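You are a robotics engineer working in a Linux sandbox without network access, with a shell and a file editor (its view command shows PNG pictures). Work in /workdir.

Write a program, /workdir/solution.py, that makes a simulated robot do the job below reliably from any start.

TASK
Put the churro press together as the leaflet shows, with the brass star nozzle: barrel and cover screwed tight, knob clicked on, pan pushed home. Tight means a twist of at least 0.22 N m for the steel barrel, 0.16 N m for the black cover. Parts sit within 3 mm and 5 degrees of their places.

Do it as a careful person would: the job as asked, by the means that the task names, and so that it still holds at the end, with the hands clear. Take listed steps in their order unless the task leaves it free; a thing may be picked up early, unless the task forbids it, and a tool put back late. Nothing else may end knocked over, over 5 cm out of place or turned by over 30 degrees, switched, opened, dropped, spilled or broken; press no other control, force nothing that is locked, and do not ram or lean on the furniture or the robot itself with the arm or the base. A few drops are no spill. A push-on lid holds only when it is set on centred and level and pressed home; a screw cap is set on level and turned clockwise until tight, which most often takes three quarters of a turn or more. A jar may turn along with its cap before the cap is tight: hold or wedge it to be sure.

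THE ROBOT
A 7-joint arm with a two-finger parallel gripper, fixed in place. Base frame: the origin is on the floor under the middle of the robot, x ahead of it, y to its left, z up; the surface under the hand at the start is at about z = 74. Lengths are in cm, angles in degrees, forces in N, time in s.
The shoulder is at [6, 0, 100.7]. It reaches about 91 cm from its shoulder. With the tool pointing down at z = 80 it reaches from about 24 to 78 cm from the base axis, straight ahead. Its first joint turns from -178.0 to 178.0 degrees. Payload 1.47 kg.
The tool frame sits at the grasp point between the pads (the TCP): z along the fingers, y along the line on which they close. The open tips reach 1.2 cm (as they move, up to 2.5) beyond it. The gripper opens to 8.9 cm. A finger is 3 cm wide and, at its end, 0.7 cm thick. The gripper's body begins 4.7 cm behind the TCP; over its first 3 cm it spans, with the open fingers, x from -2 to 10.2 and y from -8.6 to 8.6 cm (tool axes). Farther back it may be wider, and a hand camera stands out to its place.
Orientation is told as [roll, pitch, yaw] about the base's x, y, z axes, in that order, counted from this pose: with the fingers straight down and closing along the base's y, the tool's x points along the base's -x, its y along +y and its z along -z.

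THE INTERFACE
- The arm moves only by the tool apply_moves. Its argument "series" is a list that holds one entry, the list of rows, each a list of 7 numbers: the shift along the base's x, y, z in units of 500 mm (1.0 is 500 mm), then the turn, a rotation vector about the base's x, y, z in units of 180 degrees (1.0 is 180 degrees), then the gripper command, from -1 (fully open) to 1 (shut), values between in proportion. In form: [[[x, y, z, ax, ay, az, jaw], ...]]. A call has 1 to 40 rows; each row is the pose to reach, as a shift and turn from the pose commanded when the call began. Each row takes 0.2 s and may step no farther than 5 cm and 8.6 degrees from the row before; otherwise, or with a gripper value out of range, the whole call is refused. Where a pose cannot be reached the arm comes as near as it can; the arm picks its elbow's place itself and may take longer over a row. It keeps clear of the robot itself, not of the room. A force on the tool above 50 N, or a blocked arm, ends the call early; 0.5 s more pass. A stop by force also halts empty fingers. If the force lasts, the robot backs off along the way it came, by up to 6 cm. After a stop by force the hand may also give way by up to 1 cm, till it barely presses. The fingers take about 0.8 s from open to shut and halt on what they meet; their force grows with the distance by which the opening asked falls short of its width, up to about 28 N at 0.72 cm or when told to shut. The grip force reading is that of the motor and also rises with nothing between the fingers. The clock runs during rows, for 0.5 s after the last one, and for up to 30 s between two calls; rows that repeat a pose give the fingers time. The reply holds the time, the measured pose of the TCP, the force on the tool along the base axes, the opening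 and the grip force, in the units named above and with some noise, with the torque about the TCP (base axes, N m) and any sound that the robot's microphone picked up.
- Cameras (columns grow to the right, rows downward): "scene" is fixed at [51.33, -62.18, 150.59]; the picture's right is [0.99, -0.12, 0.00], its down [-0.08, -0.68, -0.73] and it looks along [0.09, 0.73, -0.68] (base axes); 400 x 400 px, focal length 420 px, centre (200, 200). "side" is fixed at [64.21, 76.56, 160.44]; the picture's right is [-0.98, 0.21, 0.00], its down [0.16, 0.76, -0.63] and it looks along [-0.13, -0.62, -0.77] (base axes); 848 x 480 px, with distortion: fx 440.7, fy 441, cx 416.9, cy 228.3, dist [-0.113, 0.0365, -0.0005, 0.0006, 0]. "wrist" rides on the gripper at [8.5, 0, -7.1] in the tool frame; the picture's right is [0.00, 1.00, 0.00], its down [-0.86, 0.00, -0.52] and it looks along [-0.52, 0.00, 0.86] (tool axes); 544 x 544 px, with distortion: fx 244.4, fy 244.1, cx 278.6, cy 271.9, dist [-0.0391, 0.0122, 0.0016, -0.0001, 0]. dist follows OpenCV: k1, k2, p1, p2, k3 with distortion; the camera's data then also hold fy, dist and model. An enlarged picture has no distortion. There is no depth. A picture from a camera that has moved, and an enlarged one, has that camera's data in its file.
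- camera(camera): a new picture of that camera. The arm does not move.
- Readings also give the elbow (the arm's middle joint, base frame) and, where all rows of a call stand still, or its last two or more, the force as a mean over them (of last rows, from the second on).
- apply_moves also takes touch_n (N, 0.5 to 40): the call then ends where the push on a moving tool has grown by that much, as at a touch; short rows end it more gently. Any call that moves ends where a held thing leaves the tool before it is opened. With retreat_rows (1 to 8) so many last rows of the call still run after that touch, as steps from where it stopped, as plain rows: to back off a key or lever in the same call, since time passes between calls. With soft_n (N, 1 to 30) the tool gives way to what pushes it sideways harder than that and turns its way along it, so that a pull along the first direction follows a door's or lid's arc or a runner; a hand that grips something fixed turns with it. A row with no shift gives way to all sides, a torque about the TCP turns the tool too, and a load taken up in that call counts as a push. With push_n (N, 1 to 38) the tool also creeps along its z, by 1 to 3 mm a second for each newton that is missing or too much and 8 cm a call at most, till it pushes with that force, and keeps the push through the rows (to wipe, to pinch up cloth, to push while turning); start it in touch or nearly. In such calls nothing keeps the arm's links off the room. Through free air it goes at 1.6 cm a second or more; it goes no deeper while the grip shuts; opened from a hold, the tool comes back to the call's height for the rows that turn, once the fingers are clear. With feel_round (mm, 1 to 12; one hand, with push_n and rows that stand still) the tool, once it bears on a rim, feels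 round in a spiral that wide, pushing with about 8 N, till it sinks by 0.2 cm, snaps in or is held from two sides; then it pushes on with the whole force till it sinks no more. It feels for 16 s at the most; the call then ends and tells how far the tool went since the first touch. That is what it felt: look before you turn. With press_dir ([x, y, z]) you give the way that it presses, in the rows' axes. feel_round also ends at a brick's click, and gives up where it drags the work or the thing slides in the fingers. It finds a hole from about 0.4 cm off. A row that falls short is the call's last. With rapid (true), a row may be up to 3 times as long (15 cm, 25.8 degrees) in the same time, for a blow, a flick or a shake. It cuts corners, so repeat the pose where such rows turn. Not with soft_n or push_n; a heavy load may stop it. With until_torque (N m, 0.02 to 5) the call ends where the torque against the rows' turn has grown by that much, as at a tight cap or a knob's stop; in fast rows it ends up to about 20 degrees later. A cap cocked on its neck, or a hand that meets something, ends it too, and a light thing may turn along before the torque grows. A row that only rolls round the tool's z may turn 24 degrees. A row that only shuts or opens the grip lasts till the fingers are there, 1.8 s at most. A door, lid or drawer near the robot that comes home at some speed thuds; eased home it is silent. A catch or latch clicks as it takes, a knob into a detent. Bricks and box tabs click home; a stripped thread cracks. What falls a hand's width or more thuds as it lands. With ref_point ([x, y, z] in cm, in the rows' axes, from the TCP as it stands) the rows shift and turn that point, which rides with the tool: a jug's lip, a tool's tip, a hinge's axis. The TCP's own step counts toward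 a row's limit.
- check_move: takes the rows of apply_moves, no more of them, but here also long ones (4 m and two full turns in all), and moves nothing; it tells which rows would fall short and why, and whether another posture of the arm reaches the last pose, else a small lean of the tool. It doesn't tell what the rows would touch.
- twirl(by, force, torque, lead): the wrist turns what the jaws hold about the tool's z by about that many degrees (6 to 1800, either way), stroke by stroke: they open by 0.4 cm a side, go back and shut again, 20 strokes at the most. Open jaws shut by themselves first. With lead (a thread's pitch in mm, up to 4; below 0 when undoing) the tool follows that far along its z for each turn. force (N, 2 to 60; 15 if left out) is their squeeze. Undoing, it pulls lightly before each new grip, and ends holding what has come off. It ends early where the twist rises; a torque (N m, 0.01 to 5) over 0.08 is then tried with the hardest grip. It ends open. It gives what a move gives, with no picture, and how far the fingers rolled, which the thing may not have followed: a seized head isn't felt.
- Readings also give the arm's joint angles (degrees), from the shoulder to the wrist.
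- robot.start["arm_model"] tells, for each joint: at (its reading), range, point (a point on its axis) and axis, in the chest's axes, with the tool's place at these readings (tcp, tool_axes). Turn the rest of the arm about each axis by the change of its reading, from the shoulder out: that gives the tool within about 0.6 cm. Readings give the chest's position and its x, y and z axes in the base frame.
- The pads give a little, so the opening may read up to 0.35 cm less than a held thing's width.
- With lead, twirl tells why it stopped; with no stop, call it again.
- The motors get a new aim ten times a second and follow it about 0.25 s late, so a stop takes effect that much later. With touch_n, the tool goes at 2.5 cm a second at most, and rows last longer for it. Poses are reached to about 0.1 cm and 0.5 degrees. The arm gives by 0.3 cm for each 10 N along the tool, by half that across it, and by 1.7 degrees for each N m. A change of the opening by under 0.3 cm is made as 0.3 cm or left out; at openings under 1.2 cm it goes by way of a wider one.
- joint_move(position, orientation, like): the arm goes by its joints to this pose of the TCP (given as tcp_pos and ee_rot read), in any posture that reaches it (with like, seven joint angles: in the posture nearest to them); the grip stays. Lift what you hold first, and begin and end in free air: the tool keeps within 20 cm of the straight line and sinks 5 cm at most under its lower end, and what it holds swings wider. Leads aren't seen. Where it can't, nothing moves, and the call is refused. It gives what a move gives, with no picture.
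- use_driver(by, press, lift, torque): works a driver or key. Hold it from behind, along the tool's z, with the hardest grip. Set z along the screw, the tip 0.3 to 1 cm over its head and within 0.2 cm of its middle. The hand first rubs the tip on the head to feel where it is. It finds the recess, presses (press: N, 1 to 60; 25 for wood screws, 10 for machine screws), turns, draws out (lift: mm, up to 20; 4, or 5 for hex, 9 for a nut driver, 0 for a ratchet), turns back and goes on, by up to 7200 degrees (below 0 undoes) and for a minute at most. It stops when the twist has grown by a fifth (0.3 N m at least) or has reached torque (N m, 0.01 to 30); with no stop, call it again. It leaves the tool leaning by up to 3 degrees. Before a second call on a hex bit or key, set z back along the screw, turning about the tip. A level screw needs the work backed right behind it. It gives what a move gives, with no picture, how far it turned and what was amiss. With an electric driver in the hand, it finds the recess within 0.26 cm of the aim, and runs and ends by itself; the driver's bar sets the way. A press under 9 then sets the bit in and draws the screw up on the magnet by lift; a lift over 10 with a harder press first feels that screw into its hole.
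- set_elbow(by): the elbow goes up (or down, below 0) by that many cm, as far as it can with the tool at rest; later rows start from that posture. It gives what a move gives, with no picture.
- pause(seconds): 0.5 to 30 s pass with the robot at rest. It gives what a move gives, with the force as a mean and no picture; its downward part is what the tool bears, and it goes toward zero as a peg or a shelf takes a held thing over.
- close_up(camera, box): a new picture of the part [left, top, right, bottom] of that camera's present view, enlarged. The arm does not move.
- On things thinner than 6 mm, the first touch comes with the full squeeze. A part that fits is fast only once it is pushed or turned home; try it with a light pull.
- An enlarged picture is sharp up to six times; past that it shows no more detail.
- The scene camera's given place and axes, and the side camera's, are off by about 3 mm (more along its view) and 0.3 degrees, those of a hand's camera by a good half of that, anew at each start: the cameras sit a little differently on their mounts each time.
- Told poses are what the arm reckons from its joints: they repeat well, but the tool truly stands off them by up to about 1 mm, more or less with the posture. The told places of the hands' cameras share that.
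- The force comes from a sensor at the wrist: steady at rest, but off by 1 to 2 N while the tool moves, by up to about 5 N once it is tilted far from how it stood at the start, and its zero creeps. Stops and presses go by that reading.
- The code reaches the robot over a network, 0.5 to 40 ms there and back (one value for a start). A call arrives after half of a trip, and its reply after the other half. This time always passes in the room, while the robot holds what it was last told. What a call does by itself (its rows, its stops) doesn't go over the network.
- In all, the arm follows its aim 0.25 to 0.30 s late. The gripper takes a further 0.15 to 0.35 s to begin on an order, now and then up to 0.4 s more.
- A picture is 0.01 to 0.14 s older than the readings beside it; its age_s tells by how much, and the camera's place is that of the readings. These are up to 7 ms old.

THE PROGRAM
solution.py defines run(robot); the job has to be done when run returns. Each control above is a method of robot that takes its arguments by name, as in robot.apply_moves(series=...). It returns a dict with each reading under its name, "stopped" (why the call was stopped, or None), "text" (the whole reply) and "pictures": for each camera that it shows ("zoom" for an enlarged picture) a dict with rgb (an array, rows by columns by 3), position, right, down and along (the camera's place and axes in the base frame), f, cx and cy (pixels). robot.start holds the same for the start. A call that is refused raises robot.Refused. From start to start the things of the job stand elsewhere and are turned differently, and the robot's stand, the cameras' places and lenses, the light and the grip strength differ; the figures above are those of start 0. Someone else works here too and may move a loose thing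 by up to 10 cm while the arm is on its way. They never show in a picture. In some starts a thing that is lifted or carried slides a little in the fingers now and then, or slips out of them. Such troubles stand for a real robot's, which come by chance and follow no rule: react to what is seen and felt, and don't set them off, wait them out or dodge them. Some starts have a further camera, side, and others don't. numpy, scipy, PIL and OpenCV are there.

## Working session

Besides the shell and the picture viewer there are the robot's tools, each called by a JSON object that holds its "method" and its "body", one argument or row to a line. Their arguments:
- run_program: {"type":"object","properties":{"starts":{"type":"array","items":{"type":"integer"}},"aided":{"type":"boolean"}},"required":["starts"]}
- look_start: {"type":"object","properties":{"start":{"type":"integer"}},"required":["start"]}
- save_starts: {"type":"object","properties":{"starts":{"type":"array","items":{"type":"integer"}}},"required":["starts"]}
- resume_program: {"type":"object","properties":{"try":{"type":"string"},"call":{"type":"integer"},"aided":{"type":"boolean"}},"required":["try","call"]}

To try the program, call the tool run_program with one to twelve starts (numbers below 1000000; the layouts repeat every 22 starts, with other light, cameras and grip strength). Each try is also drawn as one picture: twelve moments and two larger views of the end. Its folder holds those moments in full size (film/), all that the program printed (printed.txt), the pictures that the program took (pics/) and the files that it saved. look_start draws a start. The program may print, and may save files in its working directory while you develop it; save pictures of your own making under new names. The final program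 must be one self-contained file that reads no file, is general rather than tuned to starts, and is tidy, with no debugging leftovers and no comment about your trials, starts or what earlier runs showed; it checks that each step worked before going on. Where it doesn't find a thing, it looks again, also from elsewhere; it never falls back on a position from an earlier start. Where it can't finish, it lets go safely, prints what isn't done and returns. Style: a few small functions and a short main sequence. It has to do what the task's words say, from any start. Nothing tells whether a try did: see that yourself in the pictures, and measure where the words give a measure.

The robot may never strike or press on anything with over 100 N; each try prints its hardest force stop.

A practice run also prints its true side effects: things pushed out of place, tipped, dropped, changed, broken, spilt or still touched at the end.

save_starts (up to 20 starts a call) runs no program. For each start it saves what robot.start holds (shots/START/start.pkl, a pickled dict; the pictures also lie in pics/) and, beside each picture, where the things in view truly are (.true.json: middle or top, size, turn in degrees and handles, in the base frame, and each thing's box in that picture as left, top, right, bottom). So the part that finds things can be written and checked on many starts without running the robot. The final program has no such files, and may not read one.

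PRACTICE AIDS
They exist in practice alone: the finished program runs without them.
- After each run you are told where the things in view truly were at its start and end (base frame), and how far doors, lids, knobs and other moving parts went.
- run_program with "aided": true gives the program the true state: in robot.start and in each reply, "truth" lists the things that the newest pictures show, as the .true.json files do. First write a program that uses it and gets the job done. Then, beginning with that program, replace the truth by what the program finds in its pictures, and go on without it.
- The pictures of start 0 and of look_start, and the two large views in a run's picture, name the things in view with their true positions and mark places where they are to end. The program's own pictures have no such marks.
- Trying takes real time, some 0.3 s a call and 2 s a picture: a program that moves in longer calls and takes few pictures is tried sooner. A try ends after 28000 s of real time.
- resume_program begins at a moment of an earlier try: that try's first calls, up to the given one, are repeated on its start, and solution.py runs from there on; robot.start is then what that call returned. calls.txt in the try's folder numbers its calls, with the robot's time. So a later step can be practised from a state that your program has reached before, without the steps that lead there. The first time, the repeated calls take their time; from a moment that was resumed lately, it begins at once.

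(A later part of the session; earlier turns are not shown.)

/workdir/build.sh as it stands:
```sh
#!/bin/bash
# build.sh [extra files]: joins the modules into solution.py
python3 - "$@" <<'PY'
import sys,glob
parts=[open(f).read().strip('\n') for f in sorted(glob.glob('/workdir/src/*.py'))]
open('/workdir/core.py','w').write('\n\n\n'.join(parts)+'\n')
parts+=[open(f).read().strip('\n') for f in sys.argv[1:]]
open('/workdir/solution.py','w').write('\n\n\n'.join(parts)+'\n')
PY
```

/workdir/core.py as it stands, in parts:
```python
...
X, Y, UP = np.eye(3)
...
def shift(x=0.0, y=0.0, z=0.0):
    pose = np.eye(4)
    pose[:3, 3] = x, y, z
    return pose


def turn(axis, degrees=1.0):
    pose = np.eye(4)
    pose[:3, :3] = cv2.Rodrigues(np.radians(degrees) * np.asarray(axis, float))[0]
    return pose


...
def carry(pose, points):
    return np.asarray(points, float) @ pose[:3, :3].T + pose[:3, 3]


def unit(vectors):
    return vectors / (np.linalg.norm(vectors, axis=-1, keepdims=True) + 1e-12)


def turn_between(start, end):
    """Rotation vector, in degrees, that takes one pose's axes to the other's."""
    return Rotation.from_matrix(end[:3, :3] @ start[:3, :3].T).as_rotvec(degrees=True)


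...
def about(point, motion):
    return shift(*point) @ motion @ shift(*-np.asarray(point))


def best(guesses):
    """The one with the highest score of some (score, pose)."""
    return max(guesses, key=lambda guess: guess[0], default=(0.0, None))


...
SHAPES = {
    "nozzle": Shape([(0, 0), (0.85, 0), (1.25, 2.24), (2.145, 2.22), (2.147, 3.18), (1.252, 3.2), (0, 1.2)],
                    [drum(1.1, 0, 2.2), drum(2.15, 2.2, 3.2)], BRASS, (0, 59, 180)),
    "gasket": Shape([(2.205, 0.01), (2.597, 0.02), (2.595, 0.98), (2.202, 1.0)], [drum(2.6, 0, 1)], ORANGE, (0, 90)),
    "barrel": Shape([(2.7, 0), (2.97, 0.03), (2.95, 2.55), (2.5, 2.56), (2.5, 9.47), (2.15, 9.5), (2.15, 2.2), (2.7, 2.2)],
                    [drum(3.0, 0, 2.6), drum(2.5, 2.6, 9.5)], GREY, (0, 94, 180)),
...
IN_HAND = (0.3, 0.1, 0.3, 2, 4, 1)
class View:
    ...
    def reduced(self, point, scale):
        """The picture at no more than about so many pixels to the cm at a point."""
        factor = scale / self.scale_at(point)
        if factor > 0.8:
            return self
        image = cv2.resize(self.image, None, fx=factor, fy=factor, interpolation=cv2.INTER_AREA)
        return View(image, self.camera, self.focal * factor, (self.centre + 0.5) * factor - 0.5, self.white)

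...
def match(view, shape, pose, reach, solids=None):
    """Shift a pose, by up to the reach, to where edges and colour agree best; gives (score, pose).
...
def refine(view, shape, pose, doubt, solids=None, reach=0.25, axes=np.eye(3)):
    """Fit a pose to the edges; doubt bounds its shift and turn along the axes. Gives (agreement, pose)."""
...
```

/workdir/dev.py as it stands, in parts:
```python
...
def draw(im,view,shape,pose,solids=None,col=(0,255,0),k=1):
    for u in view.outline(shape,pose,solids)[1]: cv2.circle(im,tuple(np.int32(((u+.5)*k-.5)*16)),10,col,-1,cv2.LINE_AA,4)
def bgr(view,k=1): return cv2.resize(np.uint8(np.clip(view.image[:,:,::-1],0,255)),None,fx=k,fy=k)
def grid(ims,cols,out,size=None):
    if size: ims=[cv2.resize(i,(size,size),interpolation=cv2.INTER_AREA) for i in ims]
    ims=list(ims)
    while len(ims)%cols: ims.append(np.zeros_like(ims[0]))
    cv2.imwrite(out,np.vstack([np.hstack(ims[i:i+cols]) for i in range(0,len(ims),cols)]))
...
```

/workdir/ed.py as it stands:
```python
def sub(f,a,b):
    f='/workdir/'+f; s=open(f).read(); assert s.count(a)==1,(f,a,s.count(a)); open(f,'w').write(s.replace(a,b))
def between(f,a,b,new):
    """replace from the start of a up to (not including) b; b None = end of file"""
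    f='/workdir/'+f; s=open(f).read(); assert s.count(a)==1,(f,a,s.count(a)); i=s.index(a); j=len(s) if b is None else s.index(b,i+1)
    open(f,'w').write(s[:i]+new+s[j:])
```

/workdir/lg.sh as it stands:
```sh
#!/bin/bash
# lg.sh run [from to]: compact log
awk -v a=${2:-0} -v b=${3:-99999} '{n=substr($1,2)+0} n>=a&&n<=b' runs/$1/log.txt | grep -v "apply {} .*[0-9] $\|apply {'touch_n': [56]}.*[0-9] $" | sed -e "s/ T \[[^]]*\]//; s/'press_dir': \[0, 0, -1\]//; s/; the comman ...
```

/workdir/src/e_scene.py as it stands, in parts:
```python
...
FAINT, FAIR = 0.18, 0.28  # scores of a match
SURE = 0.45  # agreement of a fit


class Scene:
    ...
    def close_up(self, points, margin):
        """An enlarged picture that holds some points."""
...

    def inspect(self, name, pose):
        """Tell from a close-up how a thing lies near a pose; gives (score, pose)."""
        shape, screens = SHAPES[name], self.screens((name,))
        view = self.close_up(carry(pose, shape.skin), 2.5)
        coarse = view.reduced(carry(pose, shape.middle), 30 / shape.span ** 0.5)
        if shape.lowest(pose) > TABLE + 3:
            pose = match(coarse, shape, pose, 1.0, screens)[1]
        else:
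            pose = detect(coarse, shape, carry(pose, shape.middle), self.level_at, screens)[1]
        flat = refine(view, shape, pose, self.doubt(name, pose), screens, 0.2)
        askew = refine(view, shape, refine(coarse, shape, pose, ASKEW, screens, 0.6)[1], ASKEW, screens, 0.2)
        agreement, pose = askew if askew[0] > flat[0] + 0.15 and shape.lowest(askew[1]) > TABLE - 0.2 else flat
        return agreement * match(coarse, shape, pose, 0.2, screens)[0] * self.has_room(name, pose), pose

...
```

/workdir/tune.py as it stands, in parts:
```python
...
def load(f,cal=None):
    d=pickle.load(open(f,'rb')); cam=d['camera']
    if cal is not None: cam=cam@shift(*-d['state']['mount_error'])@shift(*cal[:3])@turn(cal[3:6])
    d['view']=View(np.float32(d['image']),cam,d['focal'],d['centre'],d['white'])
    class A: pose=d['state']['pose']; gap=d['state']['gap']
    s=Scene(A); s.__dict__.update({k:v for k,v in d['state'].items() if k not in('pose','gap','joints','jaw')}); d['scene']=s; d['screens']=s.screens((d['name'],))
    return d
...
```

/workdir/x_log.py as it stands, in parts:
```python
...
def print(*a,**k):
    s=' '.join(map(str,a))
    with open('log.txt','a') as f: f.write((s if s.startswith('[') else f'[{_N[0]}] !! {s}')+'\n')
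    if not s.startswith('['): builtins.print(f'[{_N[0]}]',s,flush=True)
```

View /workdir/v/a.png

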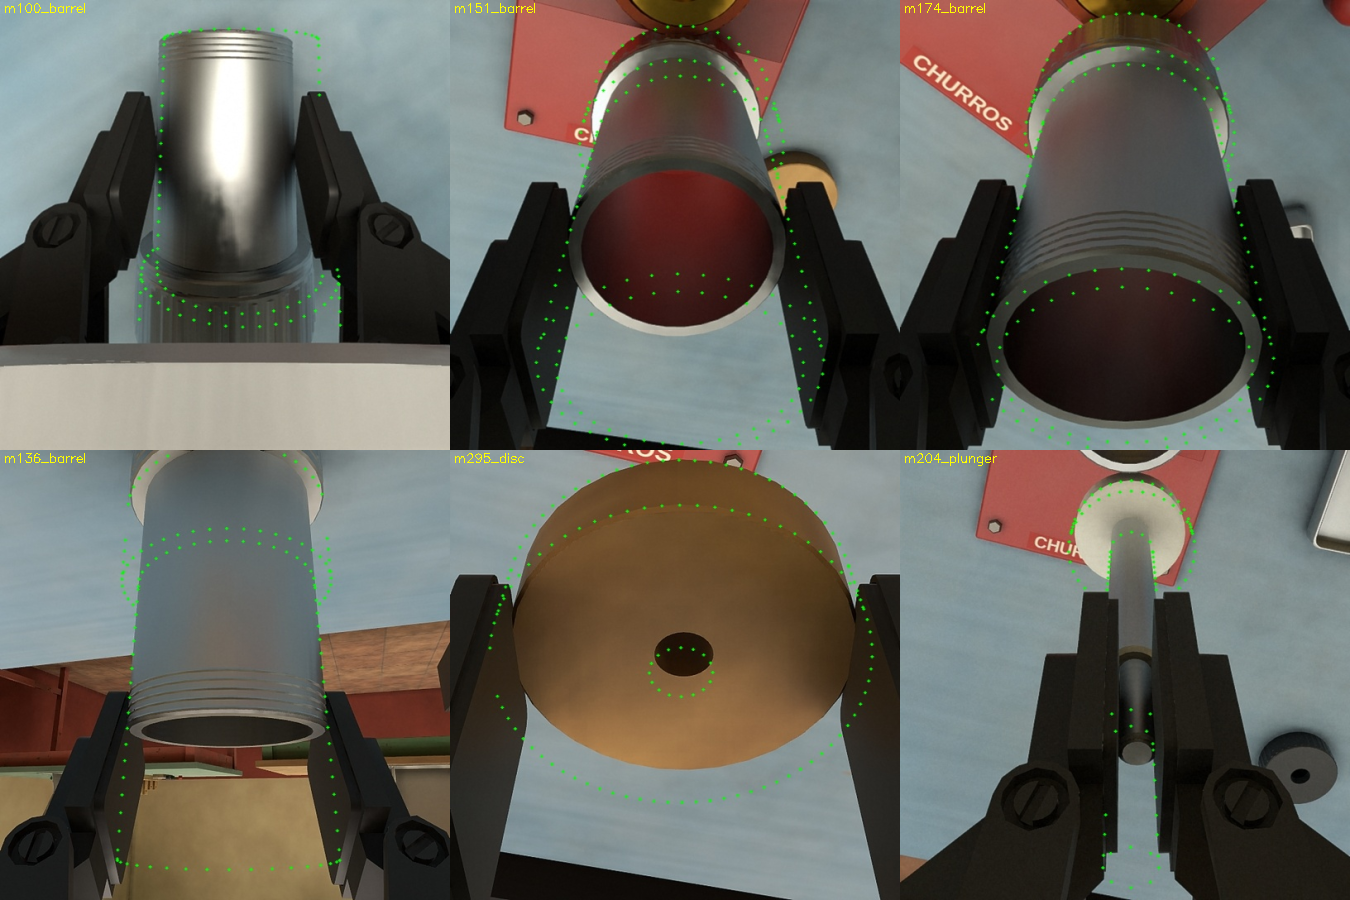

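```bash
cd /workdir && python3 - <<'E'
from ed import *
sub('src/e_scene.py','''    def inspect(self, name, pose):
''','''    def measure_slid(self):
        """Fit the held part, which may have slid down between the pads and swung there; gives (agreement, pose)."""
        shape, tool, screens = SHAPES[self.held], self.arm.pose, self.screens((self.held,))
        pose, down = tool @ self.in_hand, unit(tool[2, 1] * tool[:3, 1] - UP)
        view = self.close_up(np.vstack([carry(pose, shape.skin) + slide * down for slide in (0, SLIDE)]), 0.5)
        coarse = view.reduced(carry(pose, shape.middle), 40 / shape.span ** 0.5)
        guesses = [shift(*slide * down) @ about(tool[:3, 3], turn(tool[:3, 1], swing)) @ pose
                   for slide in np.arange(0, SLIDE, 0.4) for swing in range(-20, 21, 10)]
        guesses = sorted((match(coarse, shape, guess, 0.3, screens) for guess in guesses), key=lambda guess: -guess[0])
        guesses = [refine(coarse, shape, guess, IN_HAND, screens, 0.4, tool[:3, :3])[1] for _, guess in guesses[:5]]
        return best(refine(view, shape, guess, IN_HAND, screens, 0.1, tool[:3, :3]) for guess in guesses)

    def inspect(self, name, pose):
''')
sub('src/e_scene.py','''SURE = 0.45  # agreement of a fit
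''','''SURE, EXACT = 0.45, 0.65  # agreements of a fit
SLIDE = 4.5  # how far a part may slide in the fingers
''')
E
./build.sh x_log.py && cat > t4.py <<'E'
from tune import *
import time,sys
ims=[]
for f in sys.argv[1:]:
    d=load(f'runs/{f}.pkl'); s=d['scene']; s.close_up=lambda *a:d['view']; shape=SHAPES[s.held]; t=time.time()
    a,p=s.measure_slid(); tool=s.arm.pose
    print(f,round(a,2),(tool[:3,:3].T@(carry(p,shape.middle)-carry(d['guess'],shape.middle))).round(2),(tool[:3,:3].T@turn_between(d['guess'],p)).round(1),round(time.time()-t,1))
    im=bgr(d['view']); draw(im,d['view'],shape,p,d['screens']); ims.append(im)
grid(ims,3,'v/a.png',450)
E
python3 t4.py 032_start4/m100 032_start4/m151 032_start4/m174 032_start3/m136 032_start3/m295 030_start1/m204 032_start7/m326 032_start8/m081 032_start9/m313
```

```text
032_start4/m100 0.77 [-0.76 -0.14  1.34] [-0.1  1.   0. ] 0.6
032_start4/m151 0.76 [-0.7  -0.17  2.96] [ 1.1 -7.6 -0.1] 0.6
032_start4/m174 0.82 [ 0.06 -0.09  0.52] [-0.  -0.5  0. ] 0.5
032_start3/m136 0.82 [2.24 0.12 2.05] [-0.2 -2.   0. ] 0.4
032_start3/m295 0.91 [0.02 0.01 0.95] [-0.   0.2  0. ] 0.4
030_start1/m204 0.92 [-1.28  0.05  2.78] [0.6 0.5 0. ] 0.5
032_start7/m326 0.68 [ 0.07 -0.    0.04] [-0.4  0.8  0.1] 0.6
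032_start8/m081 0.91 [-0.07  0.12  0.27] [ 5.2  1.3 -0. ] 0.6
032_start9/m313 0.66 [ 0.36  0.   -0.22] [-0.   0.7 -0.1] 0.6
```

View /workdir/v/a.png

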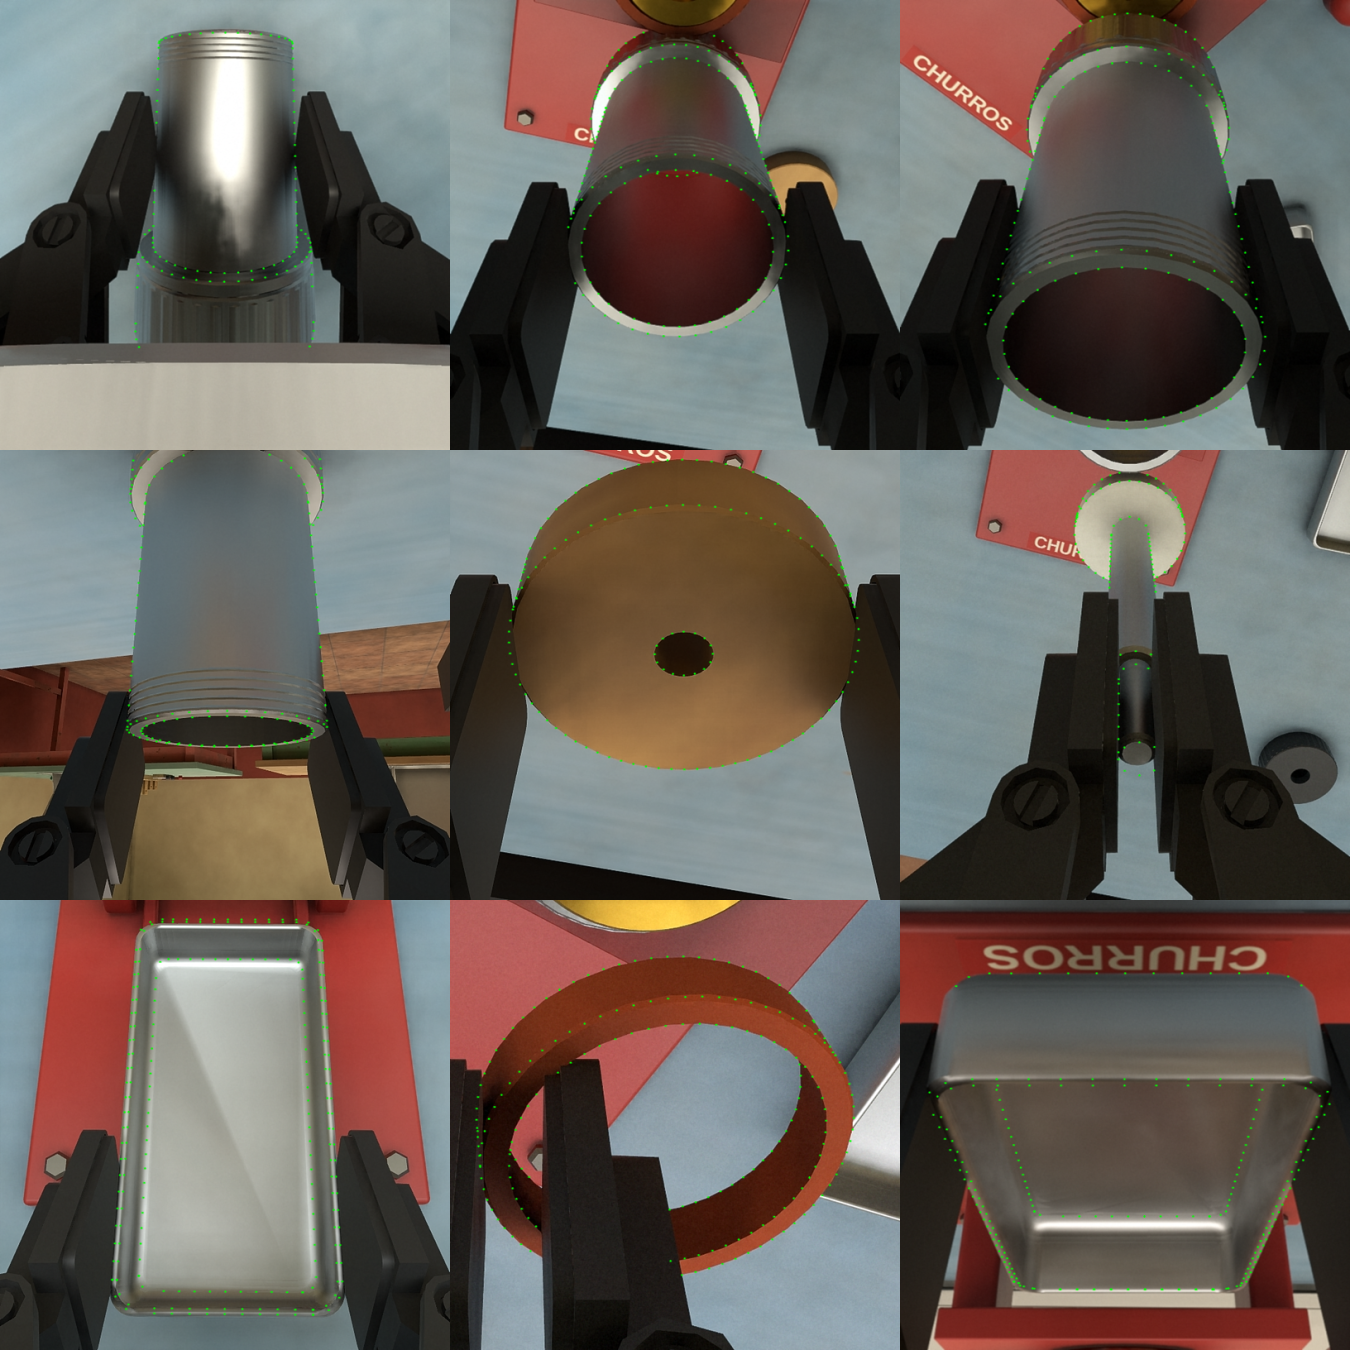

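```bash
cd /workdir && grep -il "crack" runs/03*/log.txt; grep -h "twirl" runs/032_*/log.txt | cut -c1-260 | sed -e "s/ F \[[^]]*\]//" | head -40; python3 st.py 031 032; ./lg.sh 032_start3 95 112; ./lg.sh 032_start10 262 272
```

```text
[132] twirl {'by': 720, 'torque': 0.3, 'lead': 2.0} [66.01  9.96 88.82] T [0.03 0.01 0.  ] gap 7.48 0.2 fingers rolled: 720.0 | strokes: 5
[133] twirl {'by': 720, 'torque': 0.3, 'lead': 2.0} [65.95  9.89 88.69] T [0.07 0.01 0.  ] gap 7.36 0.0 fingers rolled: 320.0 | strokes: 4 | stopped: the twist at the wrist rose to the torque asked for
[183] twirl {'by': 720, 'torque': 0.22, 'lead': 2.0} [65.9   9.99 91.3 ] T [0.09 0.02 0.01] gap 7.04 0.1 fingers rolled: 720.0 | strokes: 6
[184] twirl {'by': 720, 'torque': 0.22, 'lead': 2.0} [65.97 10.05 91.16] T [ 0.13 -0.01  0.01] gap 7.04 0.2 fingers rolled: 300.0 | strokes: 4 | stopped: the twist at the wrist rose to the torque asked for
[132] twirl {'by': 720, 'torque': 0.3, 'lead': 2.0} [66.02  9.99 88.63] T [ 0.01 -0.05 -0.01] gap 7.28 0.0 fingers rolled: 720.0 | strokes: 5
[133] twirl {'by': 720, 'torque': 0.3, 'lead': 2.0} [66.04 10.03 88.47] T [-0.01 -0.05 -0.01] gap 7.33 0.0 fingers rolled: 309.0 | strokes: 4 | stopped: the twist at the wrist rose to the torque asked for
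[182] twirl {'by': 720, 'torque': 0.22, 'lead': 2.0} [66.02  9.98 91.24] T [-0.08 -0.03  0.  ] gap 7.05 0.0 fingers rolled: 720.0 | strokes: 6
[183] twirl {'by': 720, 'torque': 0.22, 'lead': 2.0} [66.    9.95 91.1 ] T [-0.06  0.03  0.  ] gap 7.05 0.1 fingers rolled: 299.0 | strokes: 4 | stopped: the twist at the wrist rose to the torque asked for
[191] twirl {'by': 720, 'torque': 0.3, 'lead': 2.0} [66.   10.   88.71] T [ 0.01 -0.01  0.  ] gap 7.29 0.0 fingers rolled: 720.0 | strokes: 6
[192] twirl {'by': 720, 'torque': 0.3, 'lead': 2.0} [66.09 10.02 88.61] T [ 0.01 -0.01  0.  ] gap 7.32 0.0 fingers rolled: 352.0 | strokes: 5 | stopped: the twist at the wrist rose to the torque asked for
[273] twirl {'by': 720, 'torque': 0.22, 'lead': 2.0} [66.    9.95 91.33] T [ 0.01 -0.01  0.  ] gap 7.05 0.2 fingers rolled: 720.0 | strokes: 6
[274] twirl {'by': 720, 'torque': 0.22, 'lead': 2.0} [66.01 10.01 91.27] T [0.01 0.02 0.  ] gap 7.05 0.1 fingers rolled: 299.0 | strokes: 4 | stopped: the twist at the wrist rose to the torque asked for
[182] twirl {'by': -1440, 'lead': -2.0} [66.21 20.05 90.2 ] T [0.01 0.02 0.  ] gap 7.25 0.0 fingers rolled: -681.0 | strokes: 6
[216] twirl {'by': 720, 'torque': 0.3, 'lead': 2.0} [66.04 20.03 88.77] T [ 0.02  0.   -0.01] gap 7.45 0.0 fingers rolled: 720.0 | strokes: 6
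[217] twirl {'by': 720, 'torque': 0.3, 'lead': 2.0} [66.04 20.01 88.63] T [ 0.06 -0.03  0.  ] gap 7.53 0.0 fingers rolled: 367.0 | strokes: 5 | stopped: the twist at the wrist rose to the torque asked for
[275] twirl {'by': 720, 'torque': 0.22, 'lead': 2.0} [65.98 20.03 91.4 ] T [ 0.07 -0.03  0.  ] gap 7.15 0.0 fingers rolled: 720.0 | strokes: 6
[276] twirl {'by': 720, 'torque': 0.22, 'lead': 2.0} [66.01 20.04 91.18] T [ 0.06 -0.03  0.  ] gap 7.12 0.1 fingers rolled: 342.0 | strokes: 5 | stopped: the twist at the wrist rose to the torque asked for
[134] twirl {'by': 720, 'torque': 0.3, 'lead': 2.0} [65.97  4.99 88.75] T [-0.05 -0.01  0.  ] gap 7.44 0.1 fingers rolled: 720.0 | strokes: 5
[135] twirl {'by': 720, 'torque': 0.3, 'lead': 2.0} [65.88  5.01 88.57] T [0.04 0.05 0.01] gap 7.53 0.1 fingers rolled: 368.0 | strokes: 5 | stopped: the twist at the wrist rose to the torque asked for
[196] twirl {'by': 720, 'torque': 0.22, 'lead': 2.0} [66.02  5.01 91.4 ] T [-0.02  0.03  0.  ] gap 7.19 0.0 fingers rolled: 720.0 | strokes: 6
[197] twirl {'by': 720, 'torque': 0.22, 'lead': 2.0} [66.    5.   91.26] T [-0.02  0.02  0.  ] gap 7.19 0.0 fingers rolled: 342.0 | strokes: 5 | stopped: the twist at the wrist rose to the torque asked for
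[145] twirl {'by': 720, 'torque': 0.3, 'lead': 2.0} [66.04 -0.06 88.84] T [-0.04  0.06  0.  ] gap 7.44 0.0 fingers rolled: 720.0 | strokes: 5
[146] twirl {'by': 720, 'torque': 0.3, 'lead': 2.0} [66.   -0.04 88.67] T [-0.01  0.08 -0.01] gap 7.52 0.0 fingers rolled: 376.0 | strokes: 5 | stopped: the twist at the wrist rose to the torque asked for
[224] twirl {'by': 720, 'torque': 0.22, 'lead': 2.0} [66.01 -0.02 91.32] T [0.04 0.11 0.01] gap 7.19 0.2 fingers rolled: 720.0 | strokes: 5
[225] twirl {'by': 720, 'torque': 0.22, 'lead': 2.0} [65.98 -0.02 91.14] T [0.03 0.11 0.  ] gap 7.19 0.0 fingers rolled: 299.0 | strokes: 4 | stopped: the twist at the wrist rose to the torque asked for
[149] twirl {'by': 720, 'torque': 0.3, 'lead': 2.0} [70.96 15.01 88.58] T [ 0.01 -0.09 -0.02] gap 7.29 0.0 fingers rolled: 720.0 | strokes: 6
[150] twirl {'by': 720, 'torque': 0.3, 'lead': 2.0} [70.99 15.02 88.52] T [ 0.01 -0.06 -0.03] gap 7.33 0.0 fingers rolled: 352.0 | strokes: 5 | stopped: the twist at the wrist rose to the torque asked for
[201] twirl {'by': 720, 'torque': 0.22, 'lead': 2.0} [71.01 15.05 91.31] T [ 0.04 -0.05 -0.03] gap 7.22 0.1 fingers rolled: 720.0 | strokes: 6
[202] twirl {'by': 720, 'torque': 0.22, 'lead': 2.0} [70.96 14.97 91.15] T [ 0.05 -0.09 -0.02] gap 7.18 0.1 fingers rolled: 298.0 | strokes: 4 | stopped: the twist at the wrist rose to the torque asked for
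[122] twirl {'by': 720, 'torque': 0.3, 'lead': 2.0} [65.96 20.02 88.67] T [-0.02  0.09  0.  ] gap 7.44 0.0 fingers rolled: 720.0 | strokes: 6
[123] twirl {'by': 720, 'torque': 0.3, 'lead': 2.0} [65.94 20.04 88.66] T [-0.01  0.03  0.01] gap 7.52 0.2 fingers rolled: 300.0 | strokes: 4 | stopped: the twist at the wrist rose to the torque asked for
[126] twirl {'by': -1440, 'lead': -2.0} [65.95 20.03 89.16] T [0.02 0.04 0.  ] gap 7.4 0.1 fingers rolled: -831.0 | strokes: 6
[130] twirl {'by': -1440, 'lead': -2.0} [65.82 19.97 89.9 ] T [0.05 0.04 0.01] gap 4.84 27.7 fingers rolled: -540.0 | strokes: 4 | stopped: it has come off its thread and is still held
[163] twirl {'by': 720, 'torque': 0.3, 'lead': 2.0} [65.99 20.1  88.73] T [0.   0.07 0.  ] gap 7.28 0.0 fingers rolled: 720.0 | strokes: 5
[164] twirl {'by': 720, 'torque': 0.3, 'lead': 2.0} [65.92 20.08 88.55] T [0.07 0.05 0.  ] gap 7.32 0.1 fingers rolled: 320.0 | strokes: 4 | stopped: the twist at the wrist rose to the torque asked for
[228] twirl {'by': 720, 'torque': 0.22, 'lead': 2.0} [65.89 20.06 91.26] T [-0.01  0.01  0.  ] gap 7.04 0.0 fingers rolled: 720.0 | strokes: 6
[229] twirl {'by': 720, 'torque': 0.22, 'lead': 2.0} [65.96 20.03 91.15] T [0.01 0.01 0.  ] gap 7.04 0.0 fingers rolled: 343.0 | strokes: 5 | stopped: the twist at the wrist rose to the torque asked for
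barrel  feel       n 17 agree 0.00/0.00  med [-0.05  0.   -0.05]  sd [0.04 0.03 0.06]  max [0.23 0.3  0.99]
barrel  held       n 31 agree 0.81/0.32  med [ 0.02 -0.03 -0.02  0.04 -0.17]  sd [0.1  0.12 0.06 0.25 0.36]  max [0.45 0.37 0.34 0.74 2.75]
barrel  inspect    n 38 agree 0.41/0.34  med [ 0.01 -0.06  0.  ]  sd [0.11 0.07 0.  ]  max [1.15 0.66 0.12]
barrel  mate       n 14 agree 0.97/0.85  med [0.04 0.01 0.   0.   0.  ]  sd [0.07 0.06 0.   0.   0.  ]  max [0.14 0.16 0.   0.   0.  ]
barrel  placed     n 11 agree 0.81/0.72  med [ 0.01 -0.01  0.02  0.    0.  ]  sd [0.03 0.03 0.01 0.   0.  ]  max [0.08 0.04 0.05 0.   0.  ]
barrel  screw_down n 11 agree 0.00/0.00  med [ 0.09 -0.02  6.48]  sd [0.06 0.07 0.1 ]  max [0.33 0.24 0.17]
barrel  set_on     n 12 agree 0.00/0.00  med [0.05 0.02 6.96]  sd [0.06 0.04 0.04]  max [0.11 0.1  0.08]
barrel  table      n 34 agree 0.77/0.59  med [0.   0.01 0.   0.   0.  ]  sd [0.04 0.04 0.   0.   0.  ]  max [0.49 1.44 0.21 0.   0.  ]
cover   feel       n 11 agree 0.00/0.00  med [-0.03  0.   -0.02]  sd [0.04 0.03 0.03]  max [0.12 0.12 0.46]
cover   held       n 13 agree 0.94/0.90  med [ 0.01  0.01 -0.01  0.08 -0.38]  sd [0.03 0.12 0.03 0.21 0.4 ]  max [0.17 0.18 0.05 0.3  0.49]
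cover   inspect    n 13 agree 0.61/0.47  med [0.03 0.   0.  ]  sd [0.13 0.09 0.  ]  max [0.23 0.46 0.05]
cover   mate       n 11 agree 1.00/0.99  med [0.   0.01 0.   0.   0.  ]  sd [0.03 0.01 0.   0.   0.  ]  max [0.04 0.1  0.   0.   0.  ]
cover   placed     n 11 agree 0.94/0.90  med [0.01 0.01 0.03 0.   0.  ]  sd [0.01 0.01 0.03 0.   0.  ]  max [0.06 0.05 0.06 0.   0.  ]
cover   screw_down n 11 agree 0.00/0.00  med [ 0.01  0.04 14.87]  sd [0.18 0.07 0.07]  max [0.18 0.25 0.11]
cover   set_on     n 11 agree 0.00/0.00  med [-0.01  0.01 15.38]  sd [0.01 0.03 0.03]  max [0.1  0.06 0.05]
cover   table      n 13 agree 0.94/0.81  med [0.04 0.   0.   0.   0.  ]  sd [0.04 0.04 0.   0.   0.  ]  max [0.2  0.08 0.08 0.   0.  ]
disc    held       n 12 agree 0.94/0.40  med [ 0.01 -0.04 -0.01  0.04 -0.24]  sd [0.06 0.1  0.03 0.18 0.37]  max [0.46 0.14 0.26 0.35 2.34]
disc    inspect    n 16 agree 0.68/0.32  med [0.04 0.03 0.  ]  sd [0.04 0.13 0.  ]  max [0.41 0.54 0.16]
disc    mate       n 11 agree 0.88/0.59  med [-0.01 -0.01  0.    0.    0.  ]  sd [0.04 0.04 0.   0.   0.  ]  max [0.16 0.06 0.   0.   0.  ]
disc    placed     n 11 agree 0.97/0.94  med [ 0.02 -0.03  0.01  0.    0.  ]  sd [0.03 0.04 0.03 0.   0.  ]  max [0.07 0.16 0.03 0.   0.  ]
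disc    set_on     n 11 agree 0.00/0.00  med [ 0.02 -0.02 18.91]  sd [0.04 0.04 0.01]  max [0.12 0.1  0.06]
disc    table      n 13 agree 0.98/0.63  med [0.02 0.   0.   0.   0.  ]  sd [0.03 0.09 0.   0.   0.  ]  max [0.18 0.11 0.17 0.   0.  ]
gasket  feel       n 12 agree 0.00/0.00  med [-0.21 -0.1  -0.33]  sd [0.1  0.07 0.08]  max [0.47 0.35 0.27]
gasket  held       n 12 agree 0.90/0.52  med [-0.03  0.01  0.04  0.24 -0.12]  sd [0.13 0.12 0.08 0.83 0.61]  max [0.38 0.17 0.24 3.27 1.55]
gasket  inspect    n 12 agree 0.87/0.79  med [-0.14 -0.03  0.  ]  sd [0.1  0.19 0.  ]  max [0.5  0.59 0.12]
gasket  mate       n 12 agree 0.92/0.74  med [0.07 0.03 0.   0.   0.  ]  sd [0.04 0.01 0.   0.   0.  ]  max [0.12 0.08 0.   0.   0.  ]
gasket  placed     n 12 agree 0.96/0.92  med [ 0.01 -0.01 -0.03  0.    0.  ]  sd [0.06 0.07 0.02 0.   0.  ]  max [0.14 0.1  0.2  0.   0.  ]
gasket  set_on     n 12 agree 0.00/0.00  med [-0.1  -0.08  7.92]  sd [0.07 0.07 0.07]  max [0.47 0.3  0.25]
gasket  table      n 12 agree 0.96/0.76  med [-0.01 -0.01  0.    0.    0.  ]  sd [0.02 0.04 0.   0.   0.  ]  max [0.11 0.07 0.13 0.   0.  ]
knob    feel       n  8 agree 0.00/0.00  med [-0.05 -0.04 -0.92]  sd [0.07 0.04 0.05]  max [0.27 0.11 0.95]
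knob    held       n 11 agree 0.86/0.83  med [-0.05 -0.05  0.04 -0.04  0.9 ]  sd [0.03 0.1  0.03 0.3  0.49]  max [0.14 0.14 0.22 0.52 1.64]
knob    inspect    n 11 agree 0.78/0.61  med [0.   0.02 0.  ]  sd [0.15 0.1  0.  ]  max [0.42 0.44 0.13]
knob    mate       n 11 agree 0.97/0.65  med [ 0.01 -0.01  0.    0.    0.  ]  sd [0.03 0.03 0.   0.   0.  ]  max [0.14 0.14 0.   0.   0.  ]
knob    placed     n 11 agree 0.99/0.93  med [0.03 0.01 0.   0.   0.  ]  sd [0.04 0.01 0.04 0.   0.  ]  max [0.09 0.08 0.06 0.   0.  ]
knob    set_on     n 11 agree 0.00/0.00  med [ 0.05 -0.03 20.43]  sd [0.1  0.04 0.04]  max [0.27 0.1  0.05]
knob    table      n 11 agree 0.99/0.86  med [0.01 0.02 0.   0.   0.  ]  sd [0.04 0.06 0.   0.   0.  ]  max [0.12 0.07 0.08 0.   0.  ]
nozzle  feel       n  2 agree 0.00/0.00  med [-0.13  0.   -0.05]  sd [0.16 0.07 0.01]  max [0.11 0.05 0.01]
nozzle  held       n 27 agree 0.78/0.72  med [-0.01  0.   -0.02  0.09  1.43]  sd [0.07 0.04 0.1  0.31 0.8 ]  max [0.18 0.16 0.52 1.06 1.95]
nozzle  inspect    n 39 agree 0.52/0.33  med [ 0.02 -0.01 -0.02]  sd [0.06 0.09 0.03]  max [0.44 0.47 0.72]
nozzle  mate       n 12 agree 1.00/0.60  med [0.   0.01 0.   0.   0.  ]  sd [0.01 0.02 0.   0.   0.  ]  max [0.05 0.1  0.   0.   0.  ]
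nozzle  placed     n 12 agree 0.88/0.82  med [ 0.03  0.03 -0.03  0.    0.  ]  sd [0.04 0.04 0.03 0.   0.  ]  max [0.08 0.08 0.2  0.   0.  ]
nozzle  set_on     n 12 agree 0.00/0.00  med [0.04 0.01 5.2 ]  sd [0.02 0.05 0.04]  max [0.16 0.12 0.24]
nozzle  table      n 29 agree 0.79/0.72  med [ 0.    0.02 -0.02  0.    0.  ]  sd [0.04 0.06 0.03 0.   0.  ]  max [0.16 0.18 0.17 0.   0.  ]
pan     held       n 16 agree 0.70/0.58  med [ 0.01 -0.02 -0.03 -0.15  0.24]  sd [0.13 0.06 0.13 0.35 0.71]  max [0.23 0.16 0.3  2.23 2.2 ]
pan     inspect    n 29 agree 0.59/0.41  med [ 0.04 -0.01  0.  ]  sd [0.15 0.04 0.  ]  max [0.82 0.3  0.43]
pan     placed     n 10 agree 0.72/0.47  med [-0.01  0.01  0.03  0.    0.  ]  sd [0.06 0.02 0.05 0.   0.  ]  max [0.07 0.07 0.17 0.   0.  ]
pan     slide_in   n 10 agree 0.00/0.00  med [-1.98  0.01  0.72]  sd [0.11 0.05 0.05]  max [0.15 0.1  0.34]
pan     table      n 27 agree 0.70/0.39  med [-0.04  0.    0.    0.    0.  ]  sd [0.06 0.07 0.   0.   0.  ]  max [0.99 0.8  0.13 0.   0.  ]
plunger feel       n  7 agree 0.00/0.00  med [-0.09 -0.14  0.  ]  sd [0.07 0.03 0.01]  max [0.21 0.16 0.02]
plunger held       n 11 agree 0.86/0.80  med [ 0.01  0.02 -0.07 -0.02 -0.41]  sd [0.04 0.07 0.09 0.19 0.31]  max [0.1  0.15 0.35 0.47 1.15]
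plunger inspect    n 11 agree 0.67/0.59  med [-0.14  0.09  0.  ]  sd [0.12 0.09 0.  ]  max [0.24 0.28 0.05]
plunger mate       n 11 agree 1.00/1.00  med [-0.01  0.    0.    0.    0.  ]  sd [0.03 0.03 0.   0.   0.  ]  max [0.05 0.04 0.   0.   0.  ]
plunger placed     n 11 agree 0.96/0.88  med [-0.01 -0.02 -0.01  0.    0.  ]  sd [0.03 0.03 0.03 0.   0.  ]  max [0.05 0.08 0.09 0.   0.  ]
plunger set_on     n 11 agree 0.00/0.00  med [ 0.03 -0.02  8.51]  sd [0.07 0.03 0.04]  max [0.15 0.13 0.11]
plunger table      n 11 agree 0.90/0.88  med [0.03 0.01 0.   0.   0.  ]  sd [0.03 0.03 0.   0.   0.  ]  max [0.13 0.08 0.11 0.   0.  ]
[99] apply {'touch_n': 15} [65.65 33.57 81.25] F [ 0.2 -0.1 -2.5] gap 4.89 27.2 
[106] !! Setback: joint_move was refused: it found no way there; nothing moved.
[107] pause {'seconds': 1.5} [46.79 41.9 95.13] F [ 0.1 0. -2.4] gap 4.89 27.6 
[108] apply {'touch_n': 15} [46.7 41.85 98.19] F [ 0.2 -0.3 -2.4] gap 4.89 28.0 
[111] apply {'touch_n': 4} [40.85 33.42 79.08] F [ 0.2 -0.1 -2.4] gap 4.89 27.6 
[112] apply {'touch_n': 3} [40.79 33.39 78.28] F [ 0. -0.1 -2.4] gap 4.89 28.0 TOUCH
[264] measure pan held 0.70 at [54.65 9.81 77.9 ] d [ 0.01 -0. 0.01] turn [0.48 0.08 0.27]
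[266] apply {'touch_n': 10} [59.38 9.9 77.53] F [-1.4 -0.8 2.5] gap 5.4 27.3 
[267] apply {'touch_n': 2} [59.43 9.89 77.54] F [ 0. -1.1 1.6] gap 5.4 27.1 TOUCH
[268] apply {'touch_n': 5} [60.44 9.87 77.57] F [-1. -1.3 0.9] gap 5.4 27.2 TOUCH
[269] apply {'touch_n': 12} [60.46 9.88 77.42] F [-0.4 -1. 0.2] gap 5.4 27.6 TOUCH
[269] !! Setback: the pan does not go home.
[270] pause {'seconds': 1.5} [60.46 9.88 77.52] F [-0.6 -1. -0.1] gap 5.4 26.9 
[271] apply {'touch_n': 15} [50.79 9.93 77.73] F [-0.2 -0.9 -0.2] gap 5.4 27.3 
[272] apply {'touch_n': 15} [50.78 9.98 80.7 ] F [-0.3 -0.9 -0.3] gap 5.4 27.2 
```

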